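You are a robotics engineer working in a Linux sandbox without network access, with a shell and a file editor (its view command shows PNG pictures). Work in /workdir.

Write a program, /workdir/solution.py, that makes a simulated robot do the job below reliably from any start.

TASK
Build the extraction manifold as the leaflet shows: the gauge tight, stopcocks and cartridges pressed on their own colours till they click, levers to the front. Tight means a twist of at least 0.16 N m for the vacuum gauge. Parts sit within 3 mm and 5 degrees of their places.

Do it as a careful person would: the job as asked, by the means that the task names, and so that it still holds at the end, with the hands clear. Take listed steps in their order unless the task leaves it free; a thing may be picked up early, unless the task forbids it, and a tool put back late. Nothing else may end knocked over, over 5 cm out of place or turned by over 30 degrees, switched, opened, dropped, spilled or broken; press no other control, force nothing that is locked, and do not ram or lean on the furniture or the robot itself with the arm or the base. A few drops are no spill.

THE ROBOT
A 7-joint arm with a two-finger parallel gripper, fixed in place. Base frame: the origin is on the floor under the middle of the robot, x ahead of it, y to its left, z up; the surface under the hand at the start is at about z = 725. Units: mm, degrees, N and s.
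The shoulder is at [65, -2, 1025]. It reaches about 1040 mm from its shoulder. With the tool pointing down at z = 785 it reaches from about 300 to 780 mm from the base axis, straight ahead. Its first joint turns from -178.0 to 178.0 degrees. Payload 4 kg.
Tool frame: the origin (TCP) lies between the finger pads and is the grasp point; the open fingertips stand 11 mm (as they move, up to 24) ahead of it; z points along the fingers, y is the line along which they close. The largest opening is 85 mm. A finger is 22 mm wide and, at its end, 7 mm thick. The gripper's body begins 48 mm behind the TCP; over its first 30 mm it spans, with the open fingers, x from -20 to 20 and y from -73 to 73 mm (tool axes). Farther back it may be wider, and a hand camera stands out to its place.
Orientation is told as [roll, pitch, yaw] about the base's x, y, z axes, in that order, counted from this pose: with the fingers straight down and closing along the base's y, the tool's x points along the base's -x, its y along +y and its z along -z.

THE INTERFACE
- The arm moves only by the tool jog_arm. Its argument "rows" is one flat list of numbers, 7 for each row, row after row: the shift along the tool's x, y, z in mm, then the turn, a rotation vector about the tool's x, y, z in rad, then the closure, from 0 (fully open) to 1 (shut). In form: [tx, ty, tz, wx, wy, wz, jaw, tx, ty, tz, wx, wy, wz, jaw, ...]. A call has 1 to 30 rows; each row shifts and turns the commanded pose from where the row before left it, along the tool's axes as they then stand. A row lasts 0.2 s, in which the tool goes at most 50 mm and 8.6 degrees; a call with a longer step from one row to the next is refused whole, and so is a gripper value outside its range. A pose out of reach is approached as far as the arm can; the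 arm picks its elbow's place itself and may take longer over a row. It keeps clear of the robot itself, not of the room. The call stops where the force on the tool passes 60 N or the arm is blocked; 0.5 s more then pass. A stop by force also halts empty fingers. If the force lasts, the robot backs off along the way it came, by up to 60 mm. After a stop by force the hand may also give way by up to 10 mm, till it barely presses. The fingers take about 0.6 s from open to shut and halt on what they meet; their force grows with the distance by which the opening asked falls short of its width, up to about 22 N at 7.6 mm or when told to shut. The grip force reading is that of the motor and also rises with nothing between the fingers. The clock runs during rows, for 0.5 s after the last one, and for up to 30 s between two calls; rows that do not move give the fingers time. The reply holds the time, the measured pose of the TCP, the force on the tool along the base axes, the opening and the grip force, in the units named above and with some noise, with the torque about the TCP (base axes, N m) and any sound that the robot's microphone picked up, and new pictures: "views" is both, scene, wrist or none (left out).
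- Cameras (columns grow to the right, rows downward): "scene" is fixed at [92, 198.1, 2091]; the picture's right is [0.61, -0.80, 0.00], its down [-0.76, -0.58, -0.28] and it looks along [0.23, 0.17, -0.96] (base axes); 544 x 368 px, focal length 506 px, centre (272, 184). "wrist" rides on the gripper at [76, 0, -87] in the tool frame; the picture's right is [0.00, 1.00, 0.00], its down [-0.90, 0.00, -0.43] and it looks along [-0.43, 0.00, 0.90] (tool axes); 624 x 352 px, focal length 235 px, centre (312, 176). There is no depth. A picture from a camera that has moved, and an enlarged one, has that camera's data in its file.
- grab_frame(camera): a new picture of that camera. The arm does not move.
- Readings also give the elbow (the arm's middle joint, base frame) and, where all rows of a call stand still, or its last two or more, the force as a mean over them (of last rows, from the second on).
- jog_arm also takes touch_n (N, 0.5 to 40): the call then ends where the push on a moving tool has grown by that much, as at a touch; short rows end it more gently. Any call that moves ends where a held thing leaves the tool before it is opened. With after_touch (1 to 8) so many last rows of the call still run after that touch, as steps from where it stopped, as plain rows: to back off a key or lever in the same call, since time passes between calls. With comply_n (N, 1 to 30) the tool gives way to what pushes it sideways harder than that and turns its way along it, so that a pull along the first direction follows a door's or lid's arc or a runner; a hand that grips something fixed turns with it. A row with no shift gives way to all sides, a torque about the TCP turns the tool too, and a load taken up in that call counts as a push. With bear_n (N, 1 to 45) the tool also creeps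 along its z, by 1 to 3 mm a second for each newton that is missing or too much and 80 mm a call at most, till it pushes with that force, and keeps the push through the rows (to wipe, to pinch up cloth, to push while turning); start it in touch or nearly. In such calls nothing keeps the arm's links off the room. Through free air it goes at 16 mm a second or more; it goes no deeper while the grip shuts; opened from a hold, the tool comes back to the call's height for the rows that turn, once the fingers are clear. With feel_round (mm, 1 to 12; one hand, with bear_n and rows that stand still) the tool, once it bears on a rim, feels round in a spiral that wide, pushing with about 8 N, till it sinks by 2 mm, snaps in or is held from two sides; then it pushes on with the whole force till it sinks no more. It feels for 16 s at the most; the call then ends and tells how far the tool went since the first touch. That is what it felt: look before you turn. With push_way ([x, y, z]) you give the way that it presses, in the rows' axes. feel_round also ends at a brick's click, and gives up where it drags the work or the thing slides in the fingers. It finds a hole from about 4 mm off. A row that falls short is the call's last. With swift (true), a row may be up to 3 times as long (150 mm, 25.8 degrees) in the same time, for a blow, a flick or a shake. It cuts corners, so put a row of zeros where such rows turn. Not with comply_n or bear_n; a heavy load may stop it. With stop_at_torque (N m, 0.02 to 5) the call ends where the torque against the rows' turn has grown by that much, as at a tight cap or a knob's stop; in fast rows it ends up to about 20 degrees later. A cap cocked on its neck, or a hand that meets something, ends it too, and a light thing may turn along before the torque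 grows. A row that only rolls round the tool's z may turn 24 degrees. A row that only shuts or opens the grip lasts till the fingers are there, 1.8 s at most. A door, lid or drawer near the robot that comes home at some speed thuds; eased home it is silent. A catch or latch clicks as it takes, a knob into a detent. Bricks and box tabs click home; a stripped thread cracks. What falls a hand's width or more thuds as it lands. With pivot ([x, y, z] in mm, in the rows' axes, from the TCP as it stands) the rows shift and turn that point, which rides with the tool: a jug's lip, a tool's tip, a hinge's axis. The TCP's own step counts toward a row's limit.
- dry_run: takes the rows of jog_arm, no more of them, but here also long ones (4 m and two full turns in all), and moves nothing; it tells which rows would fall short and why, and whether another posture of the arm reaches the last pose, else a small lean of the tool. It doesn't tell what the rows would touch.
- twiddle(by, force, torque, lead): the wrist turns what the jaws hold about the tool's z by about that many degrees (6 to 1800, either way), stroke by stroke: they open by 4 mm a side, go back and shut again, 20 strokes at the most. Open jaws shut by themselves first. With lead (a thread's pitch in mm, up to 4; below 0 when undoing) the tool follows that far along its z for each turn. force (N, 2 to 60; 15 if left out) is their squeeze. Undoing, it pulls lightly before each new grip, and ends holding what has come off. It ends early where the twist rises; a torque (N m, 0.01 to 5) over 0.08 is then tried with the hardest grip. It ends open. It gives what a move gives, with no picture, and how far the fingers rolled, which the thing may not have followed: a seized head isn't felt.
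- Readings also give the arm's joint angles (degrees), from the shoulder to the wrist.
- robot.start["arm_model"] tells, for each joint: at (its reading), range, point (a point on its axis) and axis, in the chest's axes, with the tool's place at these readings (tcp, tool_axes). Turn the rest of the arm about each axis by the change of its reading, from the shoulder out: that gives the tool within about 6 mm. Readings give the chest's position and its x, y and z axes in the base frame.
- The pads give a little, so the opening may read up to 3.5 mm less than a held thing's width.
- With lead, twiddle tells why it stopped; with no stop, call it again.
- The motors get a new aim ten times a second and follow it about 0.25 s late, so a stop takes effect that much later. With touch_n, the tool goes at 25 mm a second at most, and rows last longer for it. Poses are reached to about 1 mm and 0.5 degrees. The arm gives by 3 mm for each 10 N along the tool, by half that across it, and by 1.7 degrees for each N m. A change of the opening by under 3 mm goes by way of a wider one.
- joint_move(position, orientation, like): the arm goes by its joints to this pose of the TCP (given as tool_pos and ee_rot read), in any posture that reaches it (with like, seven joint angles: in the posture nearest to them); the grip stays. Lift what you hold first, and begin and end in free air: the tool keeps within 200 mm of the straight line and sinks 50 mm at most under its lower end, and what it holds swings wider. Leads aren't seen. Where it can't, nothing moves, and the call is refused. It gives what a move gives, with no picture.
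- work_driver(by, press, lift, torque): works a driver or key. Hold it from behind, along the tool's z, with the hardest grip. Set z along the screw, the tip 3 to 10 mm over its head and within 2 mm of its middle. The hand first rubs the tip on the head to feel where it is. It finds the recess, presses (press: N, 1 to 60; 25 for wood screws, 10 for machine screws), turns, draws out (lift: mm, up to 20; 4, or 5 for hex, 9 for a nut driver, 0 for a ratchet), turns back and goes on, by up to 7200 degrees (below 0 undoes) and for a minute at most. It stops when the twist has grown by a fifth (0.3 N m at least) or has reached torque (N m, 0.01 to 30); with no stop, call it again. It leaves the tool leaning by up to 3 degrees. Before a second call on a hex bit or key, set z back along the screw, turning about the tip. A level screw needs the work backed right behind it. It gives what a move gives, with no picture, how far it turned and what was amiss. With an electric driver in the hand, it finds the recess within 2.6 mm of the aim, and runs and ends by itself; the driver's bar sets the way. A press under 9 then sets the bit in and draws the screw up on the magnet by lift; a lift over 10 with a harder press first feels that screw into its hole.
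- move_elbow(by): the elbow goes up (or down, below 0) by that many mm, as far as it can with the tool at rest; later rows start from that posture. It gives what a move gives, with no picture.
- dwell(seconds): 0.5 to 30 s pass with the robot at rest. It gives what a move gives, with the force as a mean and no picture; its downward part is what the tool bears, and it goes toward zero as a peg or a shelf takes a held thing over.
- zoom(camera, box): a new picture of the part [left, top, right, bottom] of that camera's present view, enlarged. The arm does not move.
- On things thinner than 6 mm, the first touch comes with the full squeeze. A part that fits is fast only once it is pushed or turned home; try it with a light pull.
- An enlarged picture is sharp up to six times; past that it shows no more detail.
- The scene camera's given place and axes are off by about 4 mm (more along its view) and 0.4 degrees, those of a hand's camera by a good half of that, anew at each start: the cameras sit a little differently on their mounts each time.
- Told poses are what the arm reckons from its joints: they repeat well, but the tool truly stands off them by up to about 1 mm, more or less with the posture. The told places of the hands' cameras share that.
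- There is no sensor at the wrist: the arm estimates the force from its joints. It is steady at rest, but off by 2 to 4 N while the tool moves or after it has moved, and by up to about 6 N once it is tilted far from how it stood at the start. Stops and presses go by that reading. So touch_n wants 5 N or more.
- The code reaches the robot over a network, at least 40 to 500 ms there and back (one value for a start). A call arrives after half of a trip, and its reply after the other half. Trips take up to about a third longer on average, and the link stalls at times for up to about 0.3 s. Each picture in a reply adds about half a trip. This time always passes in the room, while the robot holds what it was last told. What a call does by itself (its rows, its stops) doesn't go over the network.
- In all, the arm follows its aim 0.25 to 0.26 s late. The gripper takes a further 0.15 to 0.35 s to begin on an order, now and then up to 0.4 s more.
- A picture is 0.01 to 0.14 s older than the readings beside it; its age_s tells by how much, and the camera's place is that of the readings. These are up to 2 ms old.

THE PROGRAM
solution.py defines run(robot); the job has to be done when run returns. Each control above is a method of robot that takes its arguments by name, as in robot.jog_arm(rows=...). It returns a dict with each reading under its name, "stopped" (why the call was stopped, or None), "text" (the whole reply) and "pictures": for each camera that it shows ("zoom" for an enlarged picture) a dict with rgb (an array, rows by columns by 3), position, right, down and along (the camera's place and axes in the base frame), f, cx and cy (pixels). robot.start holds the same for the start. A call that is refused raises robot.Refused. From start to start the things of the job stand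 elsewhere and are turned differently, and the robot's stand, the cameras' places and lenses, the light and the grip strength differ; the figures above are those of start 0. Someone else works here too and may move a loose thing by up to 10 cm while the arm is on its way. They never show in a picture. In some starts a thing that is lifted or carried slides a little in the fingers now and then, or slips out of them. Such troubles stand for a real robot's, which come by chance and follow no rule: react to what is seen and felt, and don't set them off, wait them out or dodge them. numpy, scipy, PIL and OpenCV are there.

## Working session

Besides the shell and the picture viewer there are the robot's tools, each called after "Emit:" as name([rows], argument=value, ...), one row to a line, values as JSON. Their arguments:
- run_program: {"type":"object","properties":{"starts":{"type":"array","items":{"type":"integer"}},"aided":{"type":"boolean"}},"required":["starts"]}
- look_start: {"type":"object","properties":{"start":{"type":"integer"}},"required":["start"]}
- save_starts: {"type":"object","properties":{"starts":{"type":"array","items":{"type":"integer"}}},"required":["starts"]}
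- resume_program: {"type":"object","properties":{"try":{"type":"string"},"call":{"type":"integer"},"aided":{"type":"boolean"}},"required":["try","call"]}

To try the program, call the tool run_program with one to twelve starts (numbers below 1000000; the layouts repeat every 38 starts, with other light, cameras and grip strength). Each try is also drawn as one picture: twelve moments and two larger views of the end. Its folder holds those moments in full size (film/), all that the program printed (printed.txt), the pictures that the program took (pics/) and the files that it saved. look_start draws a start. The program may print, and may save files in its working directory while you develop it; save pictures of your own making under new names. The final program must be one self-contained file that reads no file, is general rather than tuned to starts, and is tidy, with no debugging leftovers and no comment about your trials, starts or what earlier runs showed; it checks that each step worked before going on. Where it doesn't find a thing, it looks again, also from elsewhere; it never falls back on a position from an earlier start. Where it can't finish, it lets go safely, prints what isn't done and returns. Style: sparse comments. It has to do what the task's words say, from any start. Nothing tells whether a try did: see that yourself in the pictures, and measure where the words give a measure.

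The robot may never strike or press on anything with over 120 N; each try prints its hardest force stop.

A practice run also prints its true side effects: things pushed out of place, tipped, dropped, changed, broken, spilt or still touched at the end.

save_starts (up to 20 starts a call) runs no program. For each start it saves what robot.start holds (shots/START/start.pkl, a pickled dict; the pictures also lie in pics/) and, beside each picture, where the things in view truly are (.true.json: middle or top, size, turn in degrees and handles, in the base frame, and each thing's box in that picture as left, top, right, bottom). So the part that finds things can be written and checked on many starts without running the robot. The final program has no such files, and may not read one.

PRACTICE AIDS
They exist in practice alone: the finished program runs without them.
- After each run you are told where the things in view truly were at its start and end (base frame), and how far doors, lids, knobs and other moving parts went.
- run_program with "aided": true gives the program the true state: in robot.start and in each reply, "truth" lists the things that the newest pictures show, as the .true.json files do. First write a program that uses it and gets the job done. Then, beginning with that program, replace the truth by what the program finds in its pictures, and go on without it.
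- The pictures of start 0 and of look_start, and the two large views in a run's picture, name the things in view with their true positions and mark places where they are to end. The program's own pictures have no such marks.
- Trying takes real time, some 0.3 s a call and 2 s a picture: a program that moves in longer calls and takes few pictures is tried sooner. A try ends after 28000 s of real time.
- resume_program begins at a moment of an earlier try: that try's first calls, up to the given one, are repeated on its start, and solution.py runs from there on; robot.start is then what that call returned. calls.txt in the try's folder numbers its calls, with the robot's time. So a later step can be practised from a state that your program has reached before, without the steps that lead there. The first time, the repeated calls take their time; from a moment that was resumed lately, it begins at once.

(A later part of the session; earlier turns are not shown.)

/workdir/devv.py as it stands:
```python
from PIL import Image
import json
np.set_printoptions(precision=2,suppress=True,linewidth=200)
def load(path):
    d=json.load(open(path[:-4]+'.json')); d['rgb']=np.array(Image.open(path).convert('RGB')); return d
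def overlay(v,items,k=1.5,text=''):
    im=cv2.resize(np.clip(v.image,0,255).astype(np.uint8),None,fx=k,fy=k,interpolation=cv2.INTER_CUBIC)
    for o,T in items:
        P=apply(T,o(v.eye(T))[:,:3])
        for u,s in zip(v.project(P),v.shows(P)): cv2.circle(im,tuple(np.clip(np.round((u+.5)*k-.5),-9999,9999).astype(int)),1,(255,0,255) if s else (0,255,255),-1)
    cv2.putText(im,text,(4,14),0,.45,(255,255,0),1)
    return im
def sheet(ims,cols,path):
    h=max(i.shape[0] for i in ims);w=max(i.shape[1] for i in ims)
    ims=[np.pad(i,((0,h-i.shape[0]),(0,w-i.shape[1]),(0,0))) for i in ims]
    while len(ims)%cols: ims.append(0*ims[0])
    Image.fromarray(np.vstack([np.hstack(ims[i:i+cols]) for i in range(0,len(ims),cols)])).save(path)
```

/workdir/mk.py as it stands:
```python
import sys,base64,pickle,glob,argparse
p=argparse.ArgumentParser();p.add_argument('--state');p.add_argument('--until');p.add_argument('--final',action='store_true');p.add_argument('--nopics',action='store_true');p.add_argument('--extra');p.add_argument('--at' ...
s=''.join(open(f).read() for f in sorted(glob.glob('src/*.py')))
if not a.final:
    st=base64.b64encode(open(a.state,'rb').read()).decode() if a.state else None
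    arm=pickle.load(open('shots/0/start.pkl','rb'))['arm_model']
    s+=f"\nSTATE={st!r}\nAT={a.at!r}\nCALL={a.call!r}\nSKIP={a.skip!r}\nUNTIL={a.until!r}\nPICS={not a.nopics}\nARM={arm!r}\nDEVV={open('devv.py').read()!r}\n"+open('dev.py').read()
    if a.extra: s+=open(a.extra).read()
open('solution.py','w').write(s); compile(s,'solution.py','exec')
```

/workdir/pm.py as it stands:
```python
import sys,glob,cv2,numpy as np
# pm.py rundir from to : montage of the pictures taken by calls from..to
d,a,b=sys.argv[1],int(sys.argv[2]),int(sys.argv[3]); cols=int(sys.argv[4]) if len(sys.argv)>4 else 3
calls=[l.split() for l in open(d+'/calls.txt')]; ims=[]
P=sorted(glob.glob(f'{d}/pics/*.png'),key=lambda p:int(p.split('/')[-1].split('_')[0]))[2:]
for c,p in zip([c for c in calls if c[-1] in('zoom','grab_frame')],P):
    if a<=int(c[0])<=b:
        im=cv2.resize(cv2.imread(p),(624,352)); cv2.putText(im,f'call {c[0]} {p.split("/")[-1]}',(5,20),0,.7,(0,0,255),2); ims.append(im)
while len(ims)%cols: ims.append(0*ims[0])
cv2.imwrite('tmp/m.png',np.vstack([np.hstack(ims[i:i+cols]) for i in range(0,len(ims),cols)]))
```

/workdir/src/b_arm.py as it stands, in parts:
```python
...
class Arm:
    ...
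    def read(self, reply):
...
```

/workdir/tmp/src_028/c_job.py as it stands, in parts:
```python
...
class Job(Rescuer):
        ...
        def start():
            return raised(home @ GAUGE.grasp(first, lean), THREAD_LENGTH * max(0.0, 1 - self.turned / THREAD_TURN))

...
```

View /workdir/tmp/m.png

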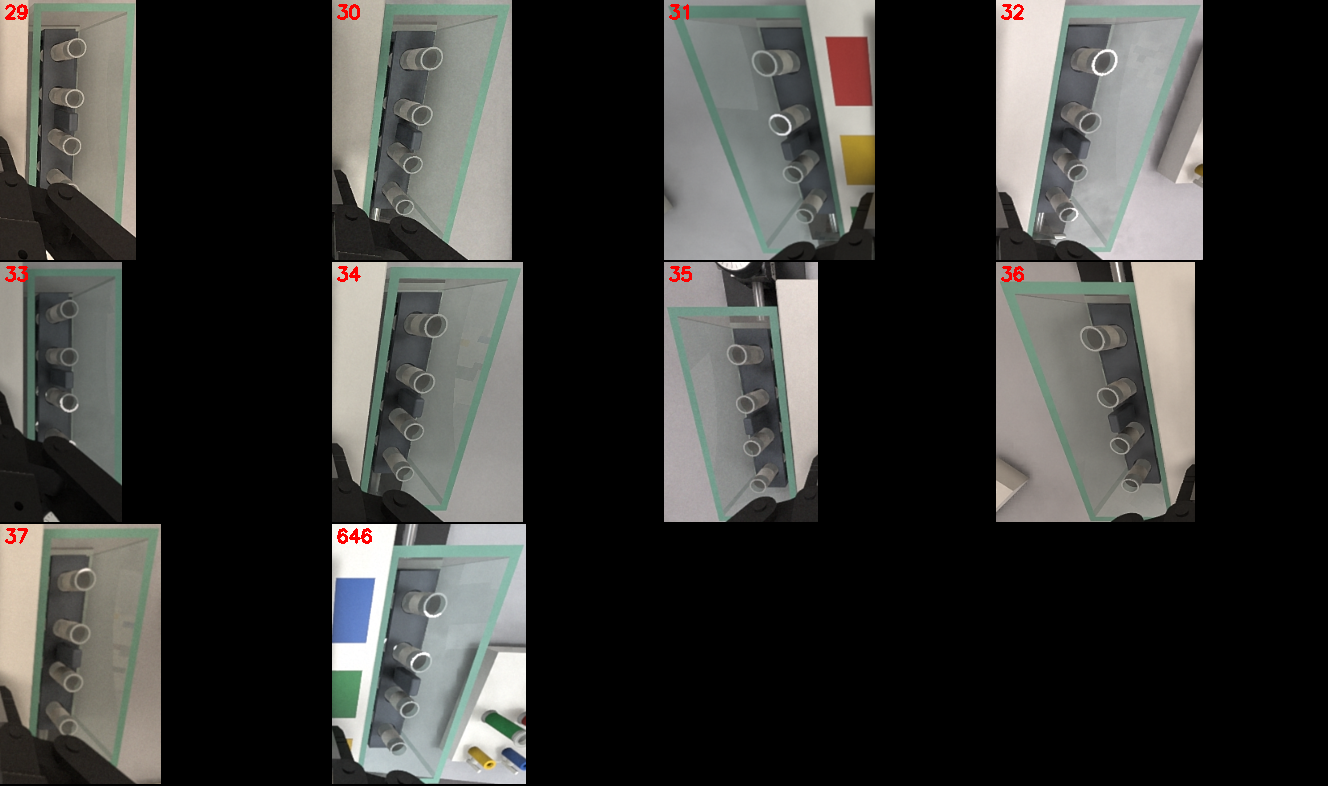

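```bash
cd /workdir && for n in 29 34 35; do echo "-- $n"; awk '{printf "%s:%s ", $1, substr($4,1,4)}' runs/043_start$n/calls.txt | cut -d' ' -f15-175 | sed 's/[0-9]*:jog_ /./g'; done; python3 - <<'E'
import cv2,glob,numpy as np
ims=[]
for n,k in((29,296),(33,232)):
    P=[p for p in sorted(glob.glob(f'runs/043_start{n}/pics/*_zoom.png')) if int(p.split('/')[-1][:3])<k]
    for i in (-19,-14,-4):
        im=cv2.resize(cv2.imread(P[i]),(468,264)); cv2.putText(im,f'{n} {P[i][-12:]}',(4,18),0,.6,(0,0,255),2); ims.append(im)
cv2.imwrite('tmp/m.png',np.vstack([np.hstack(ims[:3]),np.hstack(ims[3:])]))
E
```

```text
-- 29
15:zoom .17:zoom 18:zoom .20:zoom 21:zoom ..24:zoom 25:zoom ....30:zoom .....36:zoom .38:zoom .40:zoom .42:zoom .44:zoom .46:zoom 47:zoom .49:zoom 50:zoom .52:zoom .54:zoom .56:zoom .........66:zoom .......74:zoom 75:zoom ..78:zoom 79:zoom ....84:zoom ..87:zoom 88:zoom ................................................137:zoom .....143:zoom ..146:zoom .148:zoom ......155:zoom .157:zoom 158:grab 159:zoom .....165:zoom ..168:zoom 169:zoom .....175:jog_
-- 34
15:zoom .17:zoom 18:zoom .20:zoom 21:zoom ..24:zoom 25:zoom ....30:zoom ..33:move .35:move ...........47:zoom .49:zoom .51:move .53:move .55:join .57:zoom .59:zoom .61:zoom ..64:zoom 65:zoom .....71:zoom ..74:zoom 75:zoom ...............................................123:zoom .....129:zoom ..132:zoom .134:zoom ........143:zoom .145:zoom 146:zoom ....151:zoom ..154:zoom 155:zoom .........165:zoom .167:zoom 168:zoom ....173:zoom .175:jog_
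-- 35
15:zoom .17:zoom 18:zoom .20:zoom 21:zoom .23:zoom 24:zoom ..27:zoom 28:zoom .....34:zoom ..37:zoom 38:zoom ............................................................99:zoom ......106:zoom ..109:zoom .111:zoom ............124:zoom .126:zoom .128:zoom .130:zoom 131:grab 132:zoom .134:zoom ....139:zoom ..142:zoom .144:zoom ......151:zoom .153:zoom 154:zoom ....159:zoom ..162:zoom 163:zoom .......171:zoom .173:zoom 174:zoom 175:jog_
```

View /workdir/tmp/m.png

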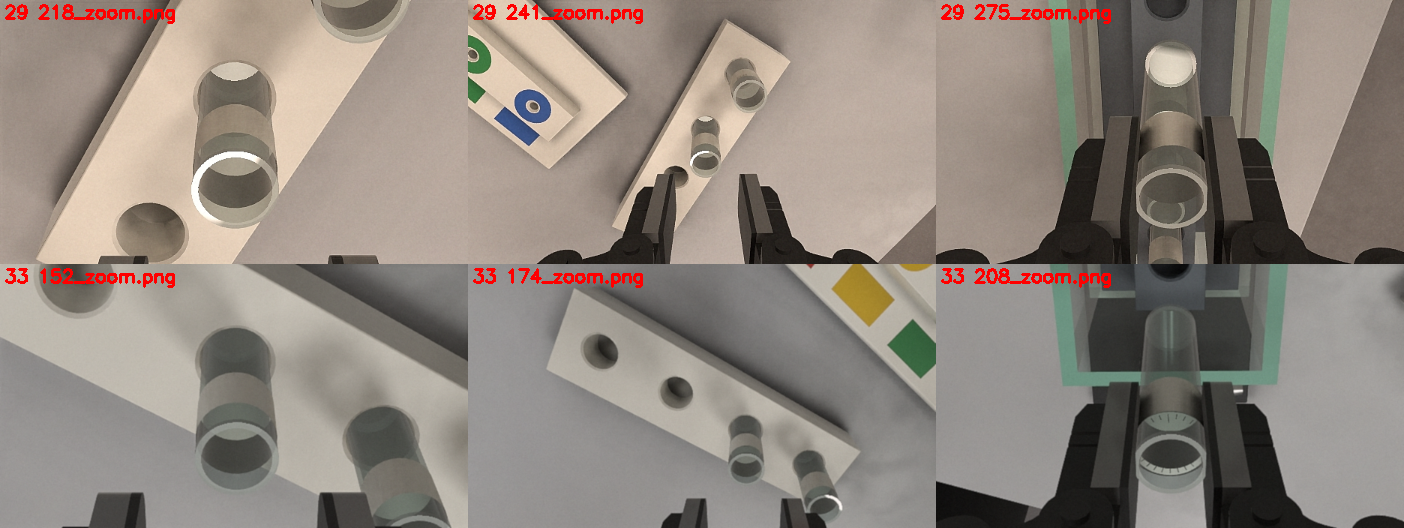

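```bash
cd /workdir && python3 - <<'E'
import cv2,glob,numpy as np
ims=[]
for n,k in((29,296),(33,232)):
    P=[p for p in sorted(glob.glob(f'runs/043_start{n}/pics/*_zoom.png')) if int(p.split('/')[-1][:3])<k]
    for i in (-21,-15,-9,-3):
        im=cv2.resize(cv2.imread(P[i]),(374,211)); cv2.putText(im,f'{n} {P[i][-12:]}',(4,18),0,.6,(0,0,255),2); ims.append(im)
cv2.imwrite('tmp/m1.png',np.vstack([np.hstack(ims[:4]),np.hstack(ims[4:])]))
E
python3 pm.py runs/043_start29 30 75 4 && python3 -c "
import cv2;im=cv2.imread('tmp/m.png');cv2.imwrite('tmp/m2.png',cv2.resize(im,None,fx=.6,fy=.6,interpolation=3))"
python3 pm.py runs/043_start35 99 151 4 && python3 -c "
import cv2;im=cv2.imread('tmp/m.png');cv2.imwrite('tmp/m3.png',cv2.resize(im,None,fx=.6,fy=.6,interpolation=3))"
```

```text
(no output)
```

View /workdir/tmp/m1.png

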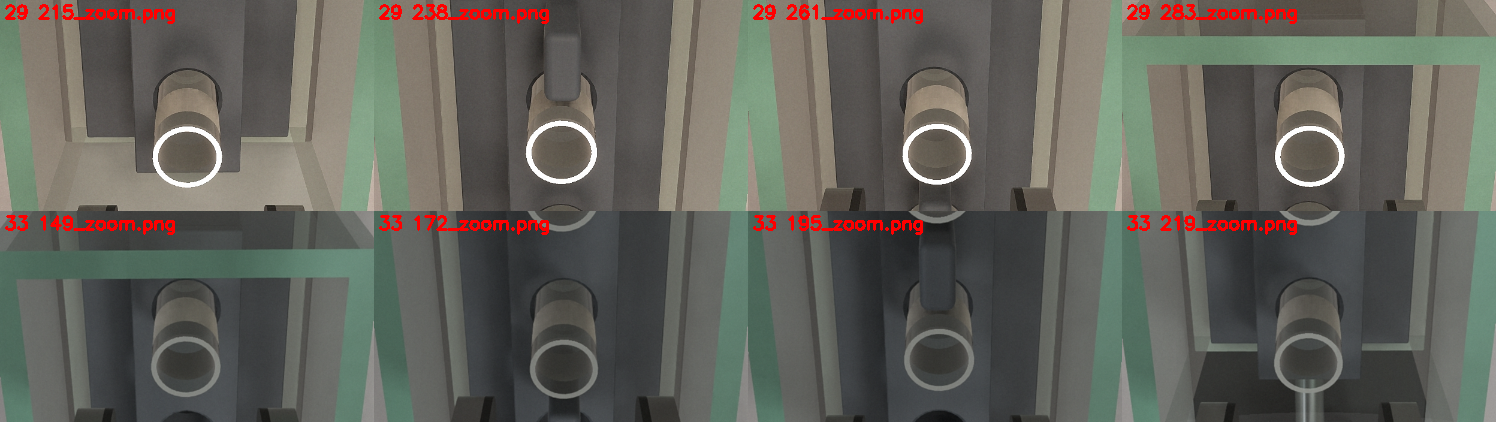

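View /workdir/tmp/m2.png

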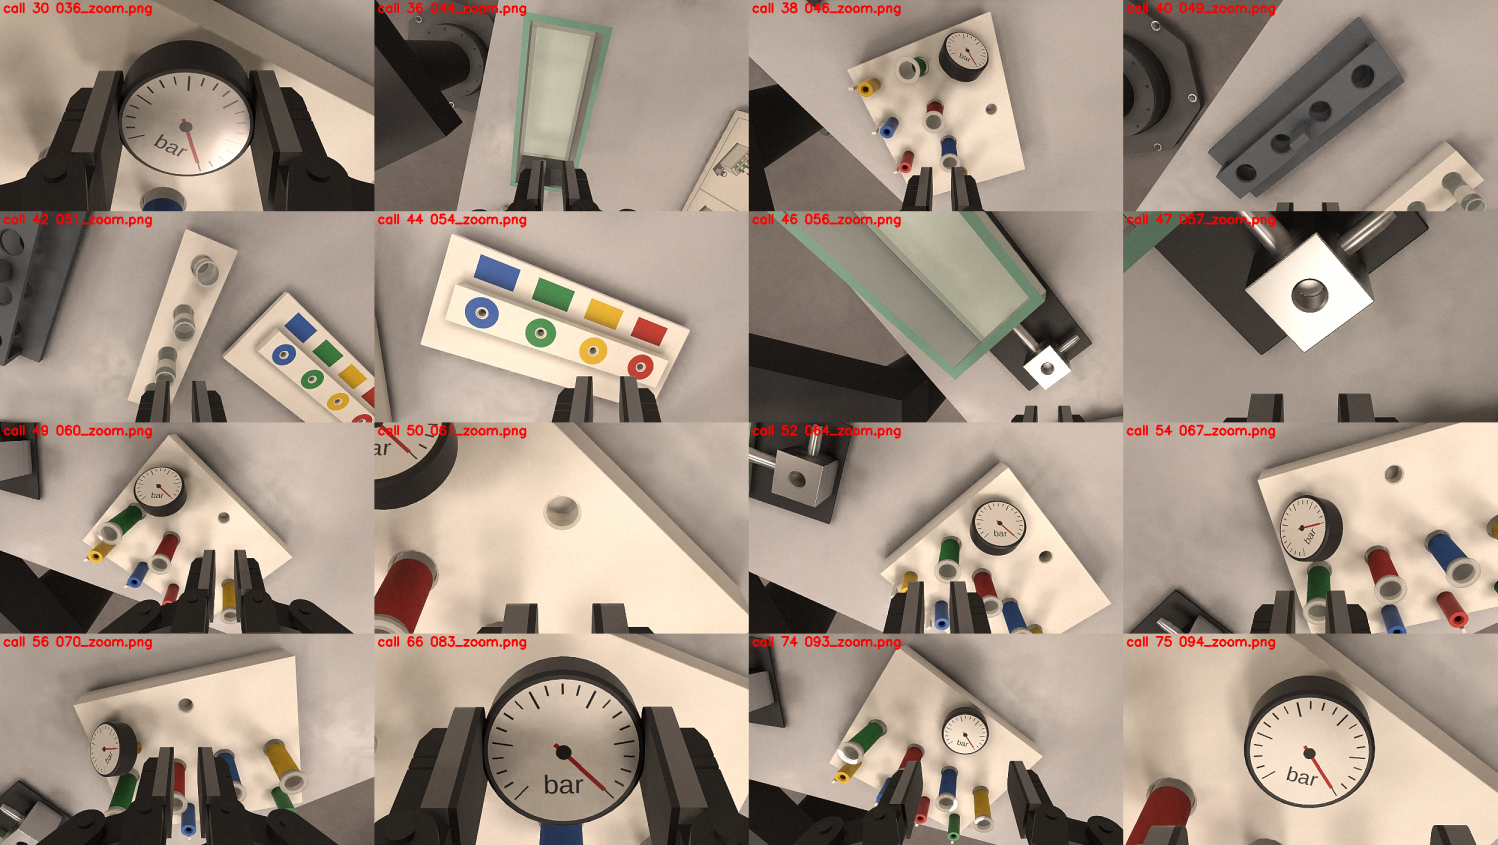

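View /workdir/tmp/m3.png

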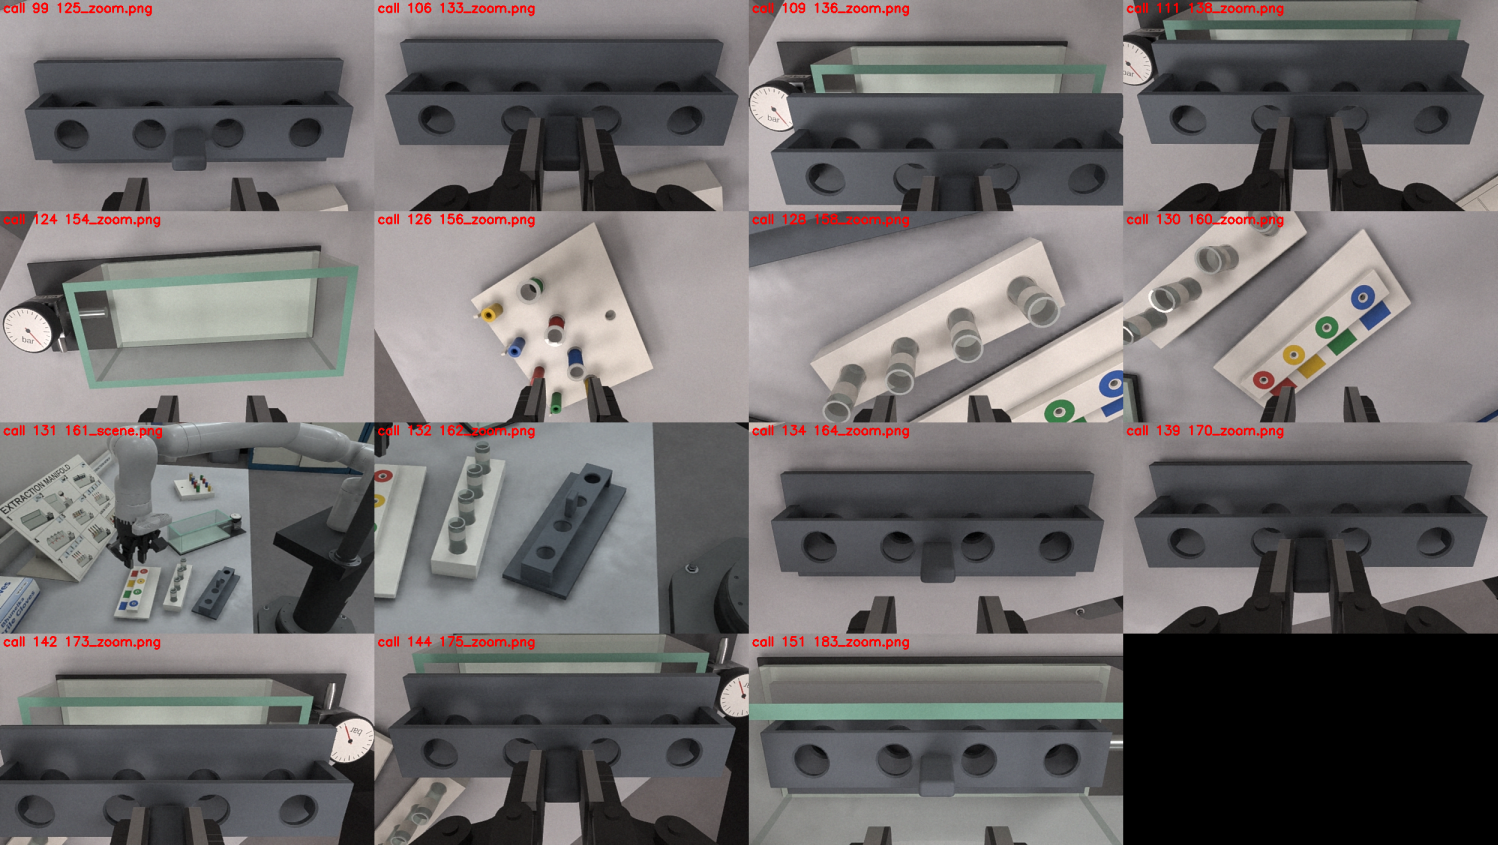

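```bash
cd /workdir && cp solution.py tmp/final_043.py && python3 mk.py --until rack
```

```text
(no output)
```

Emit:
run_program(starts=[34,35], aided=true)

```text
start 34: the program ran to its end; ended at 278 s after 144 calls; force stops 0; side effects: none; picture: runs/044_start34/film.png
truly, at the start (base frame, mm): vacuum tank middle [437.0, 292.0, 771.0], turned 35.0 degrees; grey tube rack middle [396.0, 508.0, 760.0], turned -34.0 degrees; collection tube middle [116.0, 411.0, 763.0], turned -11.0 degrees; collection tube middle [240.0, 388.0, 763.0], turned -11.0 degrees; manifold lid middle [302.0, 694.0, 739.0], turned -129.0 degrees; red stopcock middle [530.0, 34.0, 762.0], turned -52.0 degrees; red cartridge middle [562.0, 94.0, 763.0], turned -67.0 degrees; yellow stopcock middle [497.0, 114.0, 762.0], turned -87.0 degrees; yellow cartridge middle [594.0, 17.0, 763.0], turned -67.0 degrees; green stopcock middle [547.0, -6.0, 762.0], turned -37.0 degrees; green cartridge middle [546.0, 133.0, 763.0], turned -67.0 degrees; blue stopcock middle [513.0, 75.0, 762.0], turned -77.0 degrees; blue cartridge middle [578.0, 55.0, 763.0], turned -67.0 degrees; vacuum gauge middle [620.0, 96.0, 760.0], turned -67.0 degrees; white fittings stand middle [574.0, 76.0, 739.0], turned -67.0 degrees
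truly, at the end (base frame, mm): vacuum tank middle [437.0, 292.0, 771.0], turned 35.0 degrees; grey tube rack middle [410.0, 273.0, 773.0], turned 35.0 degrees; collection tube middle [116.0, 411.0, 763.0], turned -11.0 degrees; collection tube middle [240.0, 388.0, 763.0], turned -11.0 degrees; manifold lid middle [302.0, 694.0, 739.0], turned -129.0 degrees; red stopcock middle [530.0, 34.0, 762.0], turned -52.0 degrees; red cartridge middle [562.0, 94.0, 763.0], turned -67.0 degrees; yellow stopcock middle [497.0, 114.0, 762.0], turned -87.0 degrees; yellow cartridge middle [594.0, 17.0, 763.0], turned -67.0 degrees; green stopcock middle [547.0, -6.0, 762.0], turned -37.0 degrees; green cartridge middle [546.0, 133.0, 763.0], turned -67.0 degrees; blue stopcock middle [513.0, 75.0, 762.0], turned -77.0 degrees; blue cartridge middle [578.0, 55.0, 763.0], turned -67.0 degrees; vacuum gauge middle [530.0, 356.0, 774.0], turned 57.0 degrees; white fittings stand middle [574.0, 76.0, 739.0], turned -67.0 degrees; white tube stand middle [178.0, 399.0, 738.0], turned -11.0 degrees
gauge: the arm refused a move: it found no way there; nothing moved
The manifold is built.

start 35: the program ran to its end; ended at 277 s after 141 calls; force stops 0; side effects: none; picture: runs/044_start35/film.png
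truly, at the start (base frame, mm): vacuum tank middle [286.0, 409.0, 771.0], turned -94.0 degrees; grey tube rack middle [57.0, 565.0, 760.0], turned 117.0 degrees; collection tube middle [91.0, 679.0, 763.0], turned -47.0 degrees; collection tube middle [120.0, 648.0, 763.0], turned -47.0 degrees; collection tube middle [148.0, 618.0, 763.0], turned -47.0 degrees; collection tube middle [177.0, 587.0, 763.0], turned -47.0 degrees; manifold lid middle [183.0, 723.0, 739.0], turned 139.0 degrees; red stopcock middle [617.0, 154.0, 762.0], turned -9.0 degrees; red cartridge middle [598.0, 219.0, 763.0], turned -24.0 degrees; yellow stopcock middle [537.0, 188.0, 762.0], turned -44.0 degrees; yellow cartridge middle [675.0, 185.0, 763.0], turned -24.0 degrees; green stopcock middle [657.0, 137.0, 762.0], turned 6.0 degrees; green cartridge middle [560.0, 236.0, 763.0], turned -24.0 degrees; blue stopcock middle [576.0, 171.0, 762.0], turned -34.0 degrees; blue cartridge middle [637.0, 202.0, 763.0], turned -24.0 degrees; vacuum gauge middle [639.0, 260.0, 760.0], turned -24.0 degrees
truly, at the end (base frame, mm): vacuum tank middle [286.0, 409.0, 771.0], turned -95.0 degrees; grey tube rack middle [289.0, 442.0, 773.0], turned 86.0 degrees; collection tube middle [91.0, 679.0, 763.0], turned -47.0 degrees; collection tube middle [120.0, 648.0, 763.0], turned -47.0 degrees; collection tube middle [148.0, 618.0, 763.0], turned -47.0 degrees; collection tube middle [177.0, 587.0, 763.0], turned -47.0 degrees; manifold lid middle [183.0, 723.0, 739.0], turned 139.0 degrees; green cartridge middle [560.0, 236.0, 763.0], turned -24.0 degrees; vacuum gauge middle [276.0, 297.0, 774.0], turned 73.0 degrees; white tube stand middle [134.0, 633.0, 738.0], turned -47.0 degrees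; leaflet middle [527.0, 750.0, 858.0], turned -47.0 degrees
rack: it doesn't go down into its place
The manifold is built.
```

```bash
cd /workdir && cp tmp/final_043.py solution.py; d=$(ls -d runs/*_start35 | tail -1); sed -n '/=== rack/,$p' $d/log.txt | head -48 | cut -c1-260; d=$(ls -d runs/*_start34 | tail -1); echo; sed -n '/=== gauge/,/=== rack/p' $d/log.txt | grep -E "travel|!!!|REFUSED" | head -22 | cut -c1-330
```

```text
=== rack at call 80 real 212
#81 169.2 15 travel<travel [55.5,563.7,849.9] [0.1,0.1,-153.2] F[2.1,-0.7,1.6] M0.37 w29.9 j34,78,-44
fit48 rack sight<pick s0.32 d[0.8 -2. 0. 0. 0. 0.1] -> [54.6 563.6 725. 117.3 0. ]
fit49 rack <genexpr><recognise s0.90 d[-0.7 -0.6 0. 0. 0. 1.3] -> [57.3 564.8 725. -62.7 0. ]
fit50 rack <genexpr><recognise s0.90 d[4.9 -0.6 0. 0. 0. 1.3] -> [57.3 564.8 725. -62.7 0. ]
fit51 rack <genexpr><recognise s0.28 d[2.5 0.6 0. 0. 0. 1.3] -> [59.1 561.4 725. 117.3 0. ]
RECOG rack wrist s0.90 c0.98 vis1.00 [57.3 564.8 725. 117.3 0. ]
#83 170.8 2 close_on<pick [59.6,565.7,826.2] [0.1,0.0,-153.2] F[2.0,1.4,1.3] M0.08 w29.9 j33,78,-43
#84 172.3 4 align<close_on [58.7,566.2,823.1] [0.1,0.1,-153.2] F[1.2,0.9,2.2] M0.13 w29.9 j33,79,-43
#85 173.9 4 align<close_on [57.9,565.5,823.5] [0.1,0.1,-152.7] F[1.2,0.8,1.0] M0.15 w29.9 j32,79,-42
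#86 175.4 4 align<close_on [57.4,564.6,823.5] [0.1,0.1,-152.7] F[1.0,0.5,0.9] M0.0 w29.9 j32,79,-42
#87 178.3 11 close_on<pick touch=9 [57.0,564.6,798.7] [-0.4,-0.1,-152.7] F[1.4,0.0,1.5] M0.12 w29.9 j33,80,-40
#88 179.8 2 grip<close_on [56.9,564.7,799.0] [-0.4,-0.1,-152.7] F[1.8,0.2,1.4] M0.15 w15.8 j33,80,-40
fit52 rack pick<fetch s0.87 d[0. -0.1 0. 0. 0. 0. ] -> [57.4 565. 725. 117.3 0. ]
fit53 carried __init__<pick s0.83 d[0. 0. 0. 0. 0. 0.] -> [57.4 565. 785. 27.3 0. ]
#90 181.5 3 pick<fetch [56.6,564.6,818.4] [-0.4,0.0,-152.6] F[1.5,-0.1,-1.0] M0.01 w15.8 j33,80,-41
#91 184.8 13 travel<travel [288.5,442.9,928.1] [-0.2,-0.1,176.0] F[0.6,0.7,-1.4] M0.25 w15.8 j45,88,-44
fit54 tank sight<bring s0.58 d[0.6 0.2 0.3 0. 0. -0.5] -> [288.7 441.5 725.1 -94.8 0. ]
fit55 tank <genexpr><recognise s0.58 d[0.6 0.2 0.3 0. 0. 1.2] -> [288.7 441.5 725.1 -94.8 0. ]
fit56 tank <genexpr><recognise s0.21 d[-0.7 0.9 -0.2 0. 0. 1.2] -> [287.1 422.8 724.5 -94.8 0. ]
fit57 tank <genexpr><recognise s0.07 d[2. -0.5 -0.2 0. 0. 1.2] -> [287.9 432.8 724.6 -94.8 0. ]
RECOG tank wrist s0.58 c0.52 vis0.45 [288.7 441.5 725.1 -94.8 0. ]
fit58 tank <genexpr><recognise s0.77 d[0.8 0.3 0.5 0. 0. 1.2] -> [288.8 441.3 725.3 -94.8 0. ]
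fit59 tank <genexpr><recognise s0.08 d[-0.5 1.3 0.3 0. 0. 1.2] -> [362.5 435. 725.1 -94.8 0. ]
fit60 tank <genexpr><recognise s0.03 d[4.4 0.2 0. 0. 0. 1.2] -> [363.3 445.3 724.8 -94.8 0. ]
RECOG tank wrist s0.77 c0.44 vis0.45 [288.8 441.3 725.3 -94.8 0. ]
#94 187.7 3 bring_large<fit_rack [288.9,442.2,911.9] [-0.7,-0.3,175.2] F[0.1,0.0,-0.6] M0.14 w15.8 j45,90,-42
fit61 carried track<check_hold s0.76 d[0. 0.1 0. 0. 0. 0. ] -> [289.4 442.4 897.9 -4.8 0.4]
HOLD rack tilt 0.4 err [0.3 -0.6 0.4] yaw 0.2 true tilt 0
#96 189.0 1 lower<insert [288.7,441.8,900.6] [-0.8,-0.3,175.2] F[-0.3,-0.5,0.5] M0.3 w15.8 j45,91,-42
#97 190.7 5 align<lower [288.4,441.2,894.8] [-0.5,0.1,175.2] F[1.6,0.3,-0.4] M0.27 w15.8 j45,91,-42
#98 192.2 4 align<lower [287.9,441.8,895.8] [-0.5,0.1,175.3] F[1.1,0.4,0.0] M0.23 w15.8 j45,91,-42
#99 193.8 4 align<lower [288.7,441.2,895.1] [-0.3,-0.6,175.2] F[0.8,1.0,0.0] M-0.03 w15.8 j44,90,-42
#100 199.7 26 lower<insert touch=7 [289.0,441.7,818.0] [-0.1,-0.5,175.2] F[-0.3,-0.3,2.0] M0.33 w15.8 j39,95,-38 >> TOUCH
!!! rack ("it doesn't go down into its place",) insert<fit_rack<attempt<attempt TRUTH [([289.0, 442.0, 774.0], 85.0, 0, [738.0, 809.0])]
#101 202.8 12 travel<travel [57.3,565.8,930.5] [-0.4,-0.2,-152.7] F[1.6,0.4,-1.6] M0.07 w15.8 j34,71,-46
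#102 207.4 5 travel<travel touch=15 [57.1,564.6,844.1] [-0.4,-0.2,-152.7] F[1.0,1.0,1.2] M0.08 w15.8 j32,78,-43
#103 208.5 2 lower<insert [57.3,564.6,831.7] [-0.3,-0.2,-152.7] F[0.9,0.0,1.1] M0.22 w15.8 j32,79,-43
#104 210.2 5 align<lower [57.3,564.8,827.5] [-0.4,-0.2,-152.7] F[0.7,0.4,-0.6] M0.33 w15.8 j32,79,-43
#105 214.7 20 lower<insert touch=7 [56.8,565.6,804.9] [-0.2,-0.2,-152.7] F[1.1,0.4,2.3] M0.3 w15.8 j31,80,-42 >> TOUCH
#106 216.2 2 grip<release [56.7,565.6,805.0] [-0.2,-0.2,-152.7] F[1.4,1.1,1.5] M0.23 w29.9 j31,80,-42
#107 217.7 4 release<put_back [56.6,565.0,830.3] [-0.2,-0.2,-152.7] F[0.2,0.5,-0.4] M0.02 w29.9 j31,79,-43
#108 219.2 4 release<put_back [57.0,565.2,860.9] [-0.2,-0.2,-152.7] F[0.8,0.9,-0.1] M-0.12 w29.9 j32,77,-44
#109 221.1 6 travel<travel [57.5,564.8,944.9] [-0.2,-0.2,-152.7] F[2.1,-0.3,0.9] M0.22 w29.9 j34,70,-47
#110 224.0 11 travel<travel [289.1,441.2,937.7] [-0.1,-0.3,-164.2] F[0.5,0.1,0.6] M0.11 w29.9 j39,86,-27
fit62 tank sight<revisit s0.87 d[-0.4 0. -0.2 0. 0. 0. ] -> [288.8 441.8 725. -94.8 0. ]
#112 228.2 15 travel<travel [617.1,210.2,872.3] [0.1,0.0,173.4] F[-0.3,1.1,1.7] M0.2 w29.9 j39,68,-7
fit63 tray sight<revisit s0.94 d[0.1 -0.3 0. 0. 0. 0. ] -> [617.4 210.3 725. -23.6 0. ]

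#22 32.2 7 travel<travel [620.1,95.4,866.5] [0.1,-0.2,-127.4] F[-0.4,-0.9,0.8] M-0.16 w52.1 j93,76,1
#23 34.8 3 travel<travel touch=15 [619.9,96.4,829.5] [0.1,-0.2,-127.4] F[1.0,0.8,0.4] M-0.15 w52.1 j94,78,-1
#32 47.0 22 travel<travel [558.0,276.9,886.0] [0.3,0.3,-40.7] F[0.2,1.4,-0.5] M-0.15 w39.7 j94,75,70 >> out of reach,approached as far as the arm can: row 15 (row 15: joint 1 at its end (1 is at the shoulder); short by 19.0 mm and 8.0 degrees)
#33 48.0 move_elbow travel<travel by=200 [558.2,276.6,885.8] [0.3,0.3,-40.7] F[0.0,1.8,-0.5] M-0.12 w39.7 j94,75,70 >> out of reach,approached as far as the arm can: row 1
#34 49.1 9 travel<travel [558.1,276.6,885.6] [0.3,0.3,-40.2] F[-0.1,1.5,0.0] M-0.14 w39.7 j94,75,70 >> out of reach,approached as far as the arm can: row 2 (row 2: joint 1 at its end (1 is at the shoulder); short by 16.0 mm and 7.0 degrees)
#35 50.1 move_elbow travel<travel by=200 [558.3,276.8,885.9] [0.2,0.2,-40.2] F[-0.3,1.1,-0.3] M-0.3 w39.7 j96,75,71 >> out of reach,approached as far as the arm can: row 1
#36 51.0 5 travel<travel [559.3,276.5,898.2] [0.5,0.0,-40.3] F[0.1,0.8,-0.1] M-0.13 w39.7 j95,74,71 >> out of reach,approached as far as the arm can: row 1 (row 1: joint 1 at its end (1 is at the shoulder); short by 9.0 mm and 0.0 degrees)
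REFUSED joint_move it found no way there; nothing moved
!!! gauge ('the arm refused a move: it found no way there; nothing moved',) travel<travel<bring<set_gauge TRUTH [([559.0, 277.0, 873.0], 19.0, 1, [857.0, 889.0])]
#37 54.7 14 travel<travel [618.1,95.2,881.0] [0.0,-0.2,-127.0] F[-0.7,-0.1,0.7] M-0.27 w39.7 j106,76,6
#38 57.8 4 travel<travel touch=15 [618.8,95.0,830.0] [0.0,-0.2,-127.0] F[-0.2,0.5,0.7] M0.18 w39.7 j108,79,4
#48 76.1 6 travel<travel [618.6,95.4,945.3] [0.2,0.0,-126.8] F[-0.1,1.0,1.8] M-0.05 w51.5 j103,70,9
#49 79.0 11 travel<travel [409.5,273.1,937.7] [0.2,-0.1,-132.7] F[0.1,1.7,0.5] M-0.06 w51.5 j101,98,-33
#51 82.6 13 travel<travel [570.1,74.8,872.8] [0.1,0.0,155.5] F[0.1,1.4,0.1] M-0.18 w51.5 j122,88,-66
#53 85.3 16 travel<travel [487.9,292.5,895.6] [0.0,0.1,162.8] F[0.4,0.6,0.2] M-0.2 w51.5 j93,86,-98 >> out of reach,approached as far as the arm can: row 7 (row 7: joint 1 at its end (1 is at the shoulder); short by 7.0 mm and 0.0 degrees)
#54 86.4 move_elbow travel<travel by=200 [488.8,291.9,894.9] [0.0,0.1,162.8] F[-0.4,0.2,0.6] M-0.09 w51.5 j94,86,-97 >> out of reach,approached as far as the arm can: row 1
#55 87.5 10 travel<travel [488.7,293.1,894.7] [0.0,0.1,162.8] F[-0.4,0.3,0.2] M-0.06 w51.5 j94,86,-97 >> out of reach,approached as far as the arm can: row 2 (row 2: joint 1 at its end (1 is at the shoulder); short by 39.0 mm and 1.0 degrees)
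#56 88.4 move_elbow travel<travel by=200 [488.8,293.1,894.8] [0.0,0.1,162.8] F[-0.1,0.2,0.3] M-0.1 w51.5 j94,86,-97 >> out of reach,approached as far as the arm can: row 1
#57 90.1 4 travel<travel [489.6,291.7,936.7] [-0.5,0.0,162.3] F[0.2,0.0,1.8] M-0.07 w51.5 j89,83,-97
#58 98.6 joint_move travel<travel posit=[406.4191301102252,512.9664319509196,936.0],orien=[1.2722218725854067e-14,0.0,169.9498186082839],like=[55.9498186082839,45.0,0.0,70.0,0.0,65.0,-66.0] [406.4,512.2,935.9] [-0.2,0.1,169.9] F[1.7,0.4,1.9] M0.16 w51.5 j2,55,-65
#59 100.3 5 travel<travel [406.4,513.3,915.8] [0.4,-0.2,169.9] F[-0.6,0.2,0.5] M-0.21 w51.5 j2,55,-65
#61 103.7 11 travel<travel [188.1,404.2,871.5] [0.1,0.0,-172.8] F[0.2,0.7,1.2] M-0.12 w51.5 j-5,106,-68
```

```bash
cd /workdir && grep -E "^#" runs/044_start34/log.txt | head -14 | cut -c1-150; grep -E "^#33 |^#35 " runs/044_start34/log.txt | cut -c1-500; cat > tmp/t32.py <<'E'
import glob,re,os,numpy as np,pickle
for d in sorted(glob.glob('runs/0[2-4]*')):
    if not os.path.exists(d+'/log.txt'): continue
    L=open(d+'/log.txt').read(); j=np.array([int(x) for x in re.findall(r' j(-?\d+),',L)])
    if len(j)>150: print(d[5:].replace('start',''),j[0],j.min(),j.max(),'J1end'*('joint 1 at' in L),L.count('move_elbow') or '',end=' | ')
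print()
import collections
c=collections.Counter()
for n in os.listdir('shots'):
    s=pickle.load(open(f'shots/{n}/start.pkl','rb')); m=s['arm_model']; c[str(m['range'][0])]+=1
    if int(n)<29: print(n,np.round(s['joint angles'][0]),np.round(np.degrees(np.arctan2(s['tool_pos'][1]-m['point'][0][1],s['tool_pos'][0]-m['point'][0][0]))),end=' | ')
print(c); print(m['range']); print([l for l in s['text'].split('\n')])
E
python3 tmp/t32.py
```

```text
#7 8.7 13 travel<travel [441.4,292.0,939.9] [-0.2,0.0,-27.3] F[0.1,0.7,0.5] M-0.13 w85.2 j102,90,75
#10 14.3 19 travel<travel [432.1,286.5,938.0] [0.0,0.0,-142.4] F[0.0,0.8,0.9] M0.06 w85.2 j107,93,-38
#13 19.5 19 travel<travel [429.8,286.5,938.1] [0.1,-0.1,102.6] F[-0.2,0.5,0.8] M-0.21 w85.2 j107,93,-153
#16 23.1 11 travel<travel [581.0,79.2,924.6] [-0.2,0.0,68.8] F[-0.7,0.6,0.8] M-0.31 w85.2 j115,82,-152
#19 28.7 21 travel<travel [561.1,70.8,885.4] [-0.2,0.0,-157.4] F[0.6,0.5,1.2] M0.01 w85.2 j92,90,-34
#22 32.2 7 travel<travel [620.1,95.4,866.5] [0.1,-0.2,-127.4] F[-0.4,-0.9,0.8] M-0.16 w52.1 j93,76,1
#23 34.8 3 travel<travel touch=15 [619.9,96.4,829.5] [0.1,-0.2,-127.4] F[1.0,0.8,0.4] M-0.15 w52.1 j94,78,-1
#26 36.5 2 close_on<pick [619.4,94.9,805.0] [0.1,-0.2,-127.4] F[0.2,1.1,0.1] M-0.2 w52.1 j95,80,-2
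#27 38.0 4 align<close_on [619.2,95.1,802.0] [-0.2,0.2,-126.9] F[-0.9,1.8,0.0] M-0.19 w52.1 j95,80,-1
#28 40.3 8 close_on<pick touch=9 [619.6,95.8,784.8] [-0.2,0.2,-126.9] F[-0.3,0.7,0.0] M0.03 w52.1 j96,80,-1
#29 41.8 2 grip<close_on [619.8,95.3,784.9] [0.0,0.0,-127.0] F[-0.2,1.0,0.1] M-0.09 w39.7 j96,80,-2
#31 43.2 2 pick<set_gauge [619.1,95.0,798.5] [0.0,-0.1,-127.0] F[-0.5,0.2,-0.8] M-0.11 w39.7 j96,80,-1
#32 47.0 22 travel<travel [558.0,276.9,886.0] [0.3,0.3,-40.7] F[0.2,1.4,-0.5] M-0.15 w39.7 j94,75,70 >> out of reach,approached as far as the arm can:
#33 48.0 move_elbow travel<travel by=200 [558.2,276.6,885.8] [0.3,0.3,-40.7] F[0.0,1.8,-0.5] M-0.12 w39.7 j94,75,70 >> out of reach,approached as far 
#33 48.0 move_elbow travel<travel by=200 [558.2,276.6,885.8] [0.3,0.3,-40.7] F[0.0,1.8,-0.5] M-0.12 w39.7 j94,75,70 >> out of reach,approached as far as the arm can: row 1
#35 50.1 move_elbow travel<travel by=200 [558.3,276.8,885.9] [0.2,0.2,-40.2] F[-0.3,1.1,-0.3] M-0.3 w39.7 j96,75,71 >> out of reach,approached as far as the arm can: row 1
024_41 -6 -53 58   | 024_42 -40 -71 21   | 024_43 -8 -40 75   | 024_48 30 -36 66   | 024_52 10 -65 46   | 025_39 -8 -36 43   | 025_45 -15 -21 56   | 025_46 24 -25 55   | 025_47 -49 -59 19   | 025_51 -38 -50 86   | 025_53 31 -51 36   | 025_54 22 -8 68   | 025_55 -36 -45 19   | 027_77 -18 -72 117  2 | 027_84 8 -83 60   | 027_86 28 -82 64   | 027_87 14 10 89   | 027_89 -23 -58 33   | 027_91 -73 -95 0   | 029_24 17 -38 40   | 029_25 23 -30 61   | 029_26 32 4 74   | 032_61 3 -32 44   | 032_63 2 -26 65   | 032_64 28 -32 72   | 032_95 6 -24 66   | 042_59 -35 -64 39   | 042_611 9 0 72   | 042_614 20 -37 39   | 042_617 -6 -19 61   | 042_620 -48 -48 31   | 042_623 23 -18 65   | 042_626 -38 -49 45   | 042_629 -22 -22 68   | 042_634 -46 -54 42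   | 
3 -21.0 22.0 | 23 41.0 46.0 | 8 -40.0 4.0 | 5 93.0 93.0 | 17 52.0 53.0 | 26 80.0 81.0 | 27 30.0 36.0 | 21 82.0 83.0 | 9 77.0 80.0 | 2 29.0 40.0 | 11 -28.0 2.0 | 25 50.0 52.0 | 13 27.0 36.0 | 6 7.0 -25.0 | 14 74.0 74.0 | 19 73.0 74.0 | 24 9.0 -16.0 | 7 -24.0 19.0 | 0 63.0 64.0 | 22 91.0 93.0 | 20 84.0 104.0 | 10 -34.0 10.0 | 18 22.0 32.0 | 15 61.0 67.0 | 12 -29.0 14.0 | 16 25.0 34.0 | 4 -6.0 24.0 | 1 -29.0 14.0 | 28 74.0 74.0 | Counter({'[-175.0, 175.0]': 169})
[[-175.0, 175.0], [-126.0, 126.0], [-175.0, 175.0], [2.0, 145.0], [-175.0, 175.0], [-117.0, 117.0], [-175.0, 175.0]]
['clock: 0.0', 'tool_pos: [445.7, 113.4, 1044.6]', 'ee_rot: [0.0, 0.0, 0.1]', 'force: [0.0, 0.0, 0.0]', 'moment: [0.0, 0.0, 0.0]', 'gripper_width: 85.3', 'grip_force: 0.0', 'joint angles: [-26.9, 24.7, -63.5, 89.9, 22.4, 79.4, 141.3]', 'elbow: [208.2, -84.9, 1409.9]', 'chest position: [-0.0, 0.0, 1024.7]', 'chest axes: [[1.0, 0.0002, 0.0], [-0.0002, 1.0, 0.0], [0.0, 0.0, 1.0]]']
```

Emit:
save_starts(starts=[29,30,31,32,33,34,35,36,37])

```text
shots/29: start.pkl, pics/000_scene.true.json, pics/000_wrist.true.json
shots/30: start.pkl, pics/000_scene.true.json, pics/000_wrist.true.json
shots/31: start.pkl, pics/000_scene.true.json, pics/000_wrist.true.json
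shots/32: start.pkl, pics/000_scene.true.json, pics/000_wrist.true.json
shots/33: start.pkl, pics/000_scene.true.json, pics/000_wrist.true.json
shots/34: start.pkl, pics/000_scene.true.json, pics/000_wrist.true.json
shots/35: start.pkl, pics/000_scene.true.json, pics/000_wrist.true.json
shots/36: start.pkl, pics/000_scene.true.json, pics/000_wrist.true.json
shots/37: start.pkl, pics/000_scene.true.json, pics/000_wrist.true.json
```

```bash
cd /workdir && python3 - <<'E'
import pickle,os,numpy as np
rows=[]
for n in sorted(map(int,os.listdir('shots'))):
    s=pickle.load(open(f'shots/{n}/start.pkl','rb')); rows.append((abs(s['joint angles'][2]),n,s['joint angles'],s['elbow'],s['tool_pos']))
    if n==34: print(rows[-1])
for r in sorted(rows)[-6:]: print(r)
print(np.percentile([r[0] for r in rows],[25,50,75,90]))
E
grep -rh "move_elbow" runs/0[0-3]*/log.txt | cut -c1-220 | head -12; python3 - <<'E'
import cv2,glob,numpy as np
P=sorted(glob.glob('/workdir/runs/044_start34/film/*.png'))[:6]; ims=[cv2.resize(cv2.imread(p),(500,338)) for p in P]; print(P)
cv2.imwrite('/workdir/tmp/m.png',np.vstack([np.hstack(ims[:3]),np.hstack(ims[3:])]))
E
```

```text
(80.5, 34, [122.2, -42.8, 80.5, 89.4, 42.5, 96.7, 141.1], [218.9, -232.1, 1338.0], [459.2, -32.6, 1070.3])
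(75.2, 33, [-34.6, 24.7, -75.2, 84.2, 23.9, 89.1, 140.5], [195.1, -105.0, 1410.0], [433.2, 100.2, 1098.1])
(80.5, 34, [122.2, -42.8, 80.5, 89.4, 42.5, 96.7, 141.1], [218.9, -232.1, 1338.0], [459.2, -32.6, 1070.3])
(83.5, 472, [-43.4, 26.2, -83.5, 91.4, 26.1, 85.8, 138.5], [182.8, -131.9, 1404.8], [415.1, 80.9, 1075.7])
(89.3, 482, [-40.8, 36.0, -89.3, 82.3, 36.3, 95.8, 135.9], [235.8, -167.0, 1368.8], [457.2, 53.9, 1095.1])
(93.7, 461, [-44.5, 41.1, -93.7, 86.5, 41.1, 95.1, 134.1], [246.1, -198.9, 1345.9], [458.7, 29.4, 1068.7])
(95.6, 480, [54.6, 35.5, 95.6, 89.4, -35.3, 93.7, -140.4], [215.2, 196.1, 1364.1], [460.2, -0.7, 1071.3])
[ 1.625  9.25  43.525 63.78 ]
#90 172.1 move_elbow travel<travel by=200 [56.8,699.6,850.3] [0.2,0.0,-124.7] F[-1.4,-1.0,-0.9] M-0.04 w30.4 j-14,28,-39 >> out of reach,approached as far as the arm can: row 1
#173 263.0 move_elbow travel<travel by=200 [163.4,71.1,926.5] [-0.1,-0.2,-145.1] F[1.3,1.7,-0.6] M-0.02 w85.0 j19,145,-13 >> out of reach,approached as far as the arm can: row 1 | stops so far: 1,the hardest at 65 N
#175 267.8 move_elbow travel<travel by=200 [162.5,71.0,925.0] [-0.1,-0.2,-145.1] F[-1.1,2.6,-0.4] M-0.08 w85.0 j9,145,-5 >> out of reach,approached as far as the arm can: row 1 | stops so far: 1,the hardest at 65 N
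#8 7.9 move_elbow travel<travel by=200 [472.2,292.4,959.2] [0.1,-0.1,-21.3] F[-0.3,-0.3,0.7] M0.03 w85.1 j94,83,81 >> out of reach,approached as far as the arm can: row 1
#10 9.9 move_elbow travel<travel by=200 [472.9,292.7,959.3] [0.1,-0.1,-21.8] F[-0.4,2.0,0.1] M0.13 w85.1 j95,83,81 >> out of reach,approached as far as the arm can: row 1
#105 176.5 move_elbow travel<travel by=200 [422.2,382.1,836.0] [0.4,35.0,146.5] F[-0.8,1.4,0.2] M-0.07 w2.0 j15,89,-117 >> out of reach,approached as far as the arm can: row 1
#120 206.2 move_elbow travel<travel by=200 [424.0,382.0,851.0] [0.0,25.1,146.3] F[-0.8,1.6,0.6] M-0.05 w2.0 j16,89,-103 >> out of reach,approached as far as the arm can: row 1
#135 234.4 move_elbow travel<travel by=200 [423.6,381.3,843.6] [-0.2,24.8,146.3] F[-0.5,0.4,-0.4] M0.01 w0.9 j14,90,-105 >> out of reach,approached as far as the arm can: row 1
#150 262.6 move_elbow travel<travel by=200 [424.2,381.9,859.6] [-0.2,25.1,146.5] F[0.1,1.5,0.2] M0.04 w2.4 j19,89,-101 >> out of reach,approached as far as the arm can: row 1
#404 751.1 move_elbow travel<travel by=200 [479.5,272.0,941.5] [-0.2,0.1,162.0] F[-0.9,0.6,0.9] M-0.04 w44.1 j117,86,-175 >> out of reach,approached as far as the arm can: row 1
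#406 752.9 move_elbow travel<travel by=200 [477.6,273.3,941.4] [-0.2,0.1,162.0] F[-1.0,0.7,0.2] M-0.1 w44.1 j117,86,-175 >> out of reach,approached as far as the arm can: row 1
['/workdir/runs/044_start34/film/00_0s.png', '/workdir/runs/044_start34/film/01_14s.png', '/workdir/runs/044_start34/film/02_35s.png', '/workdir/runs/044_start34/film/03_55s.png', '/workdir/runs/044_start34/film/04_76s.png', '/workdir/runs/044_start34/film/05_99s.png']
```

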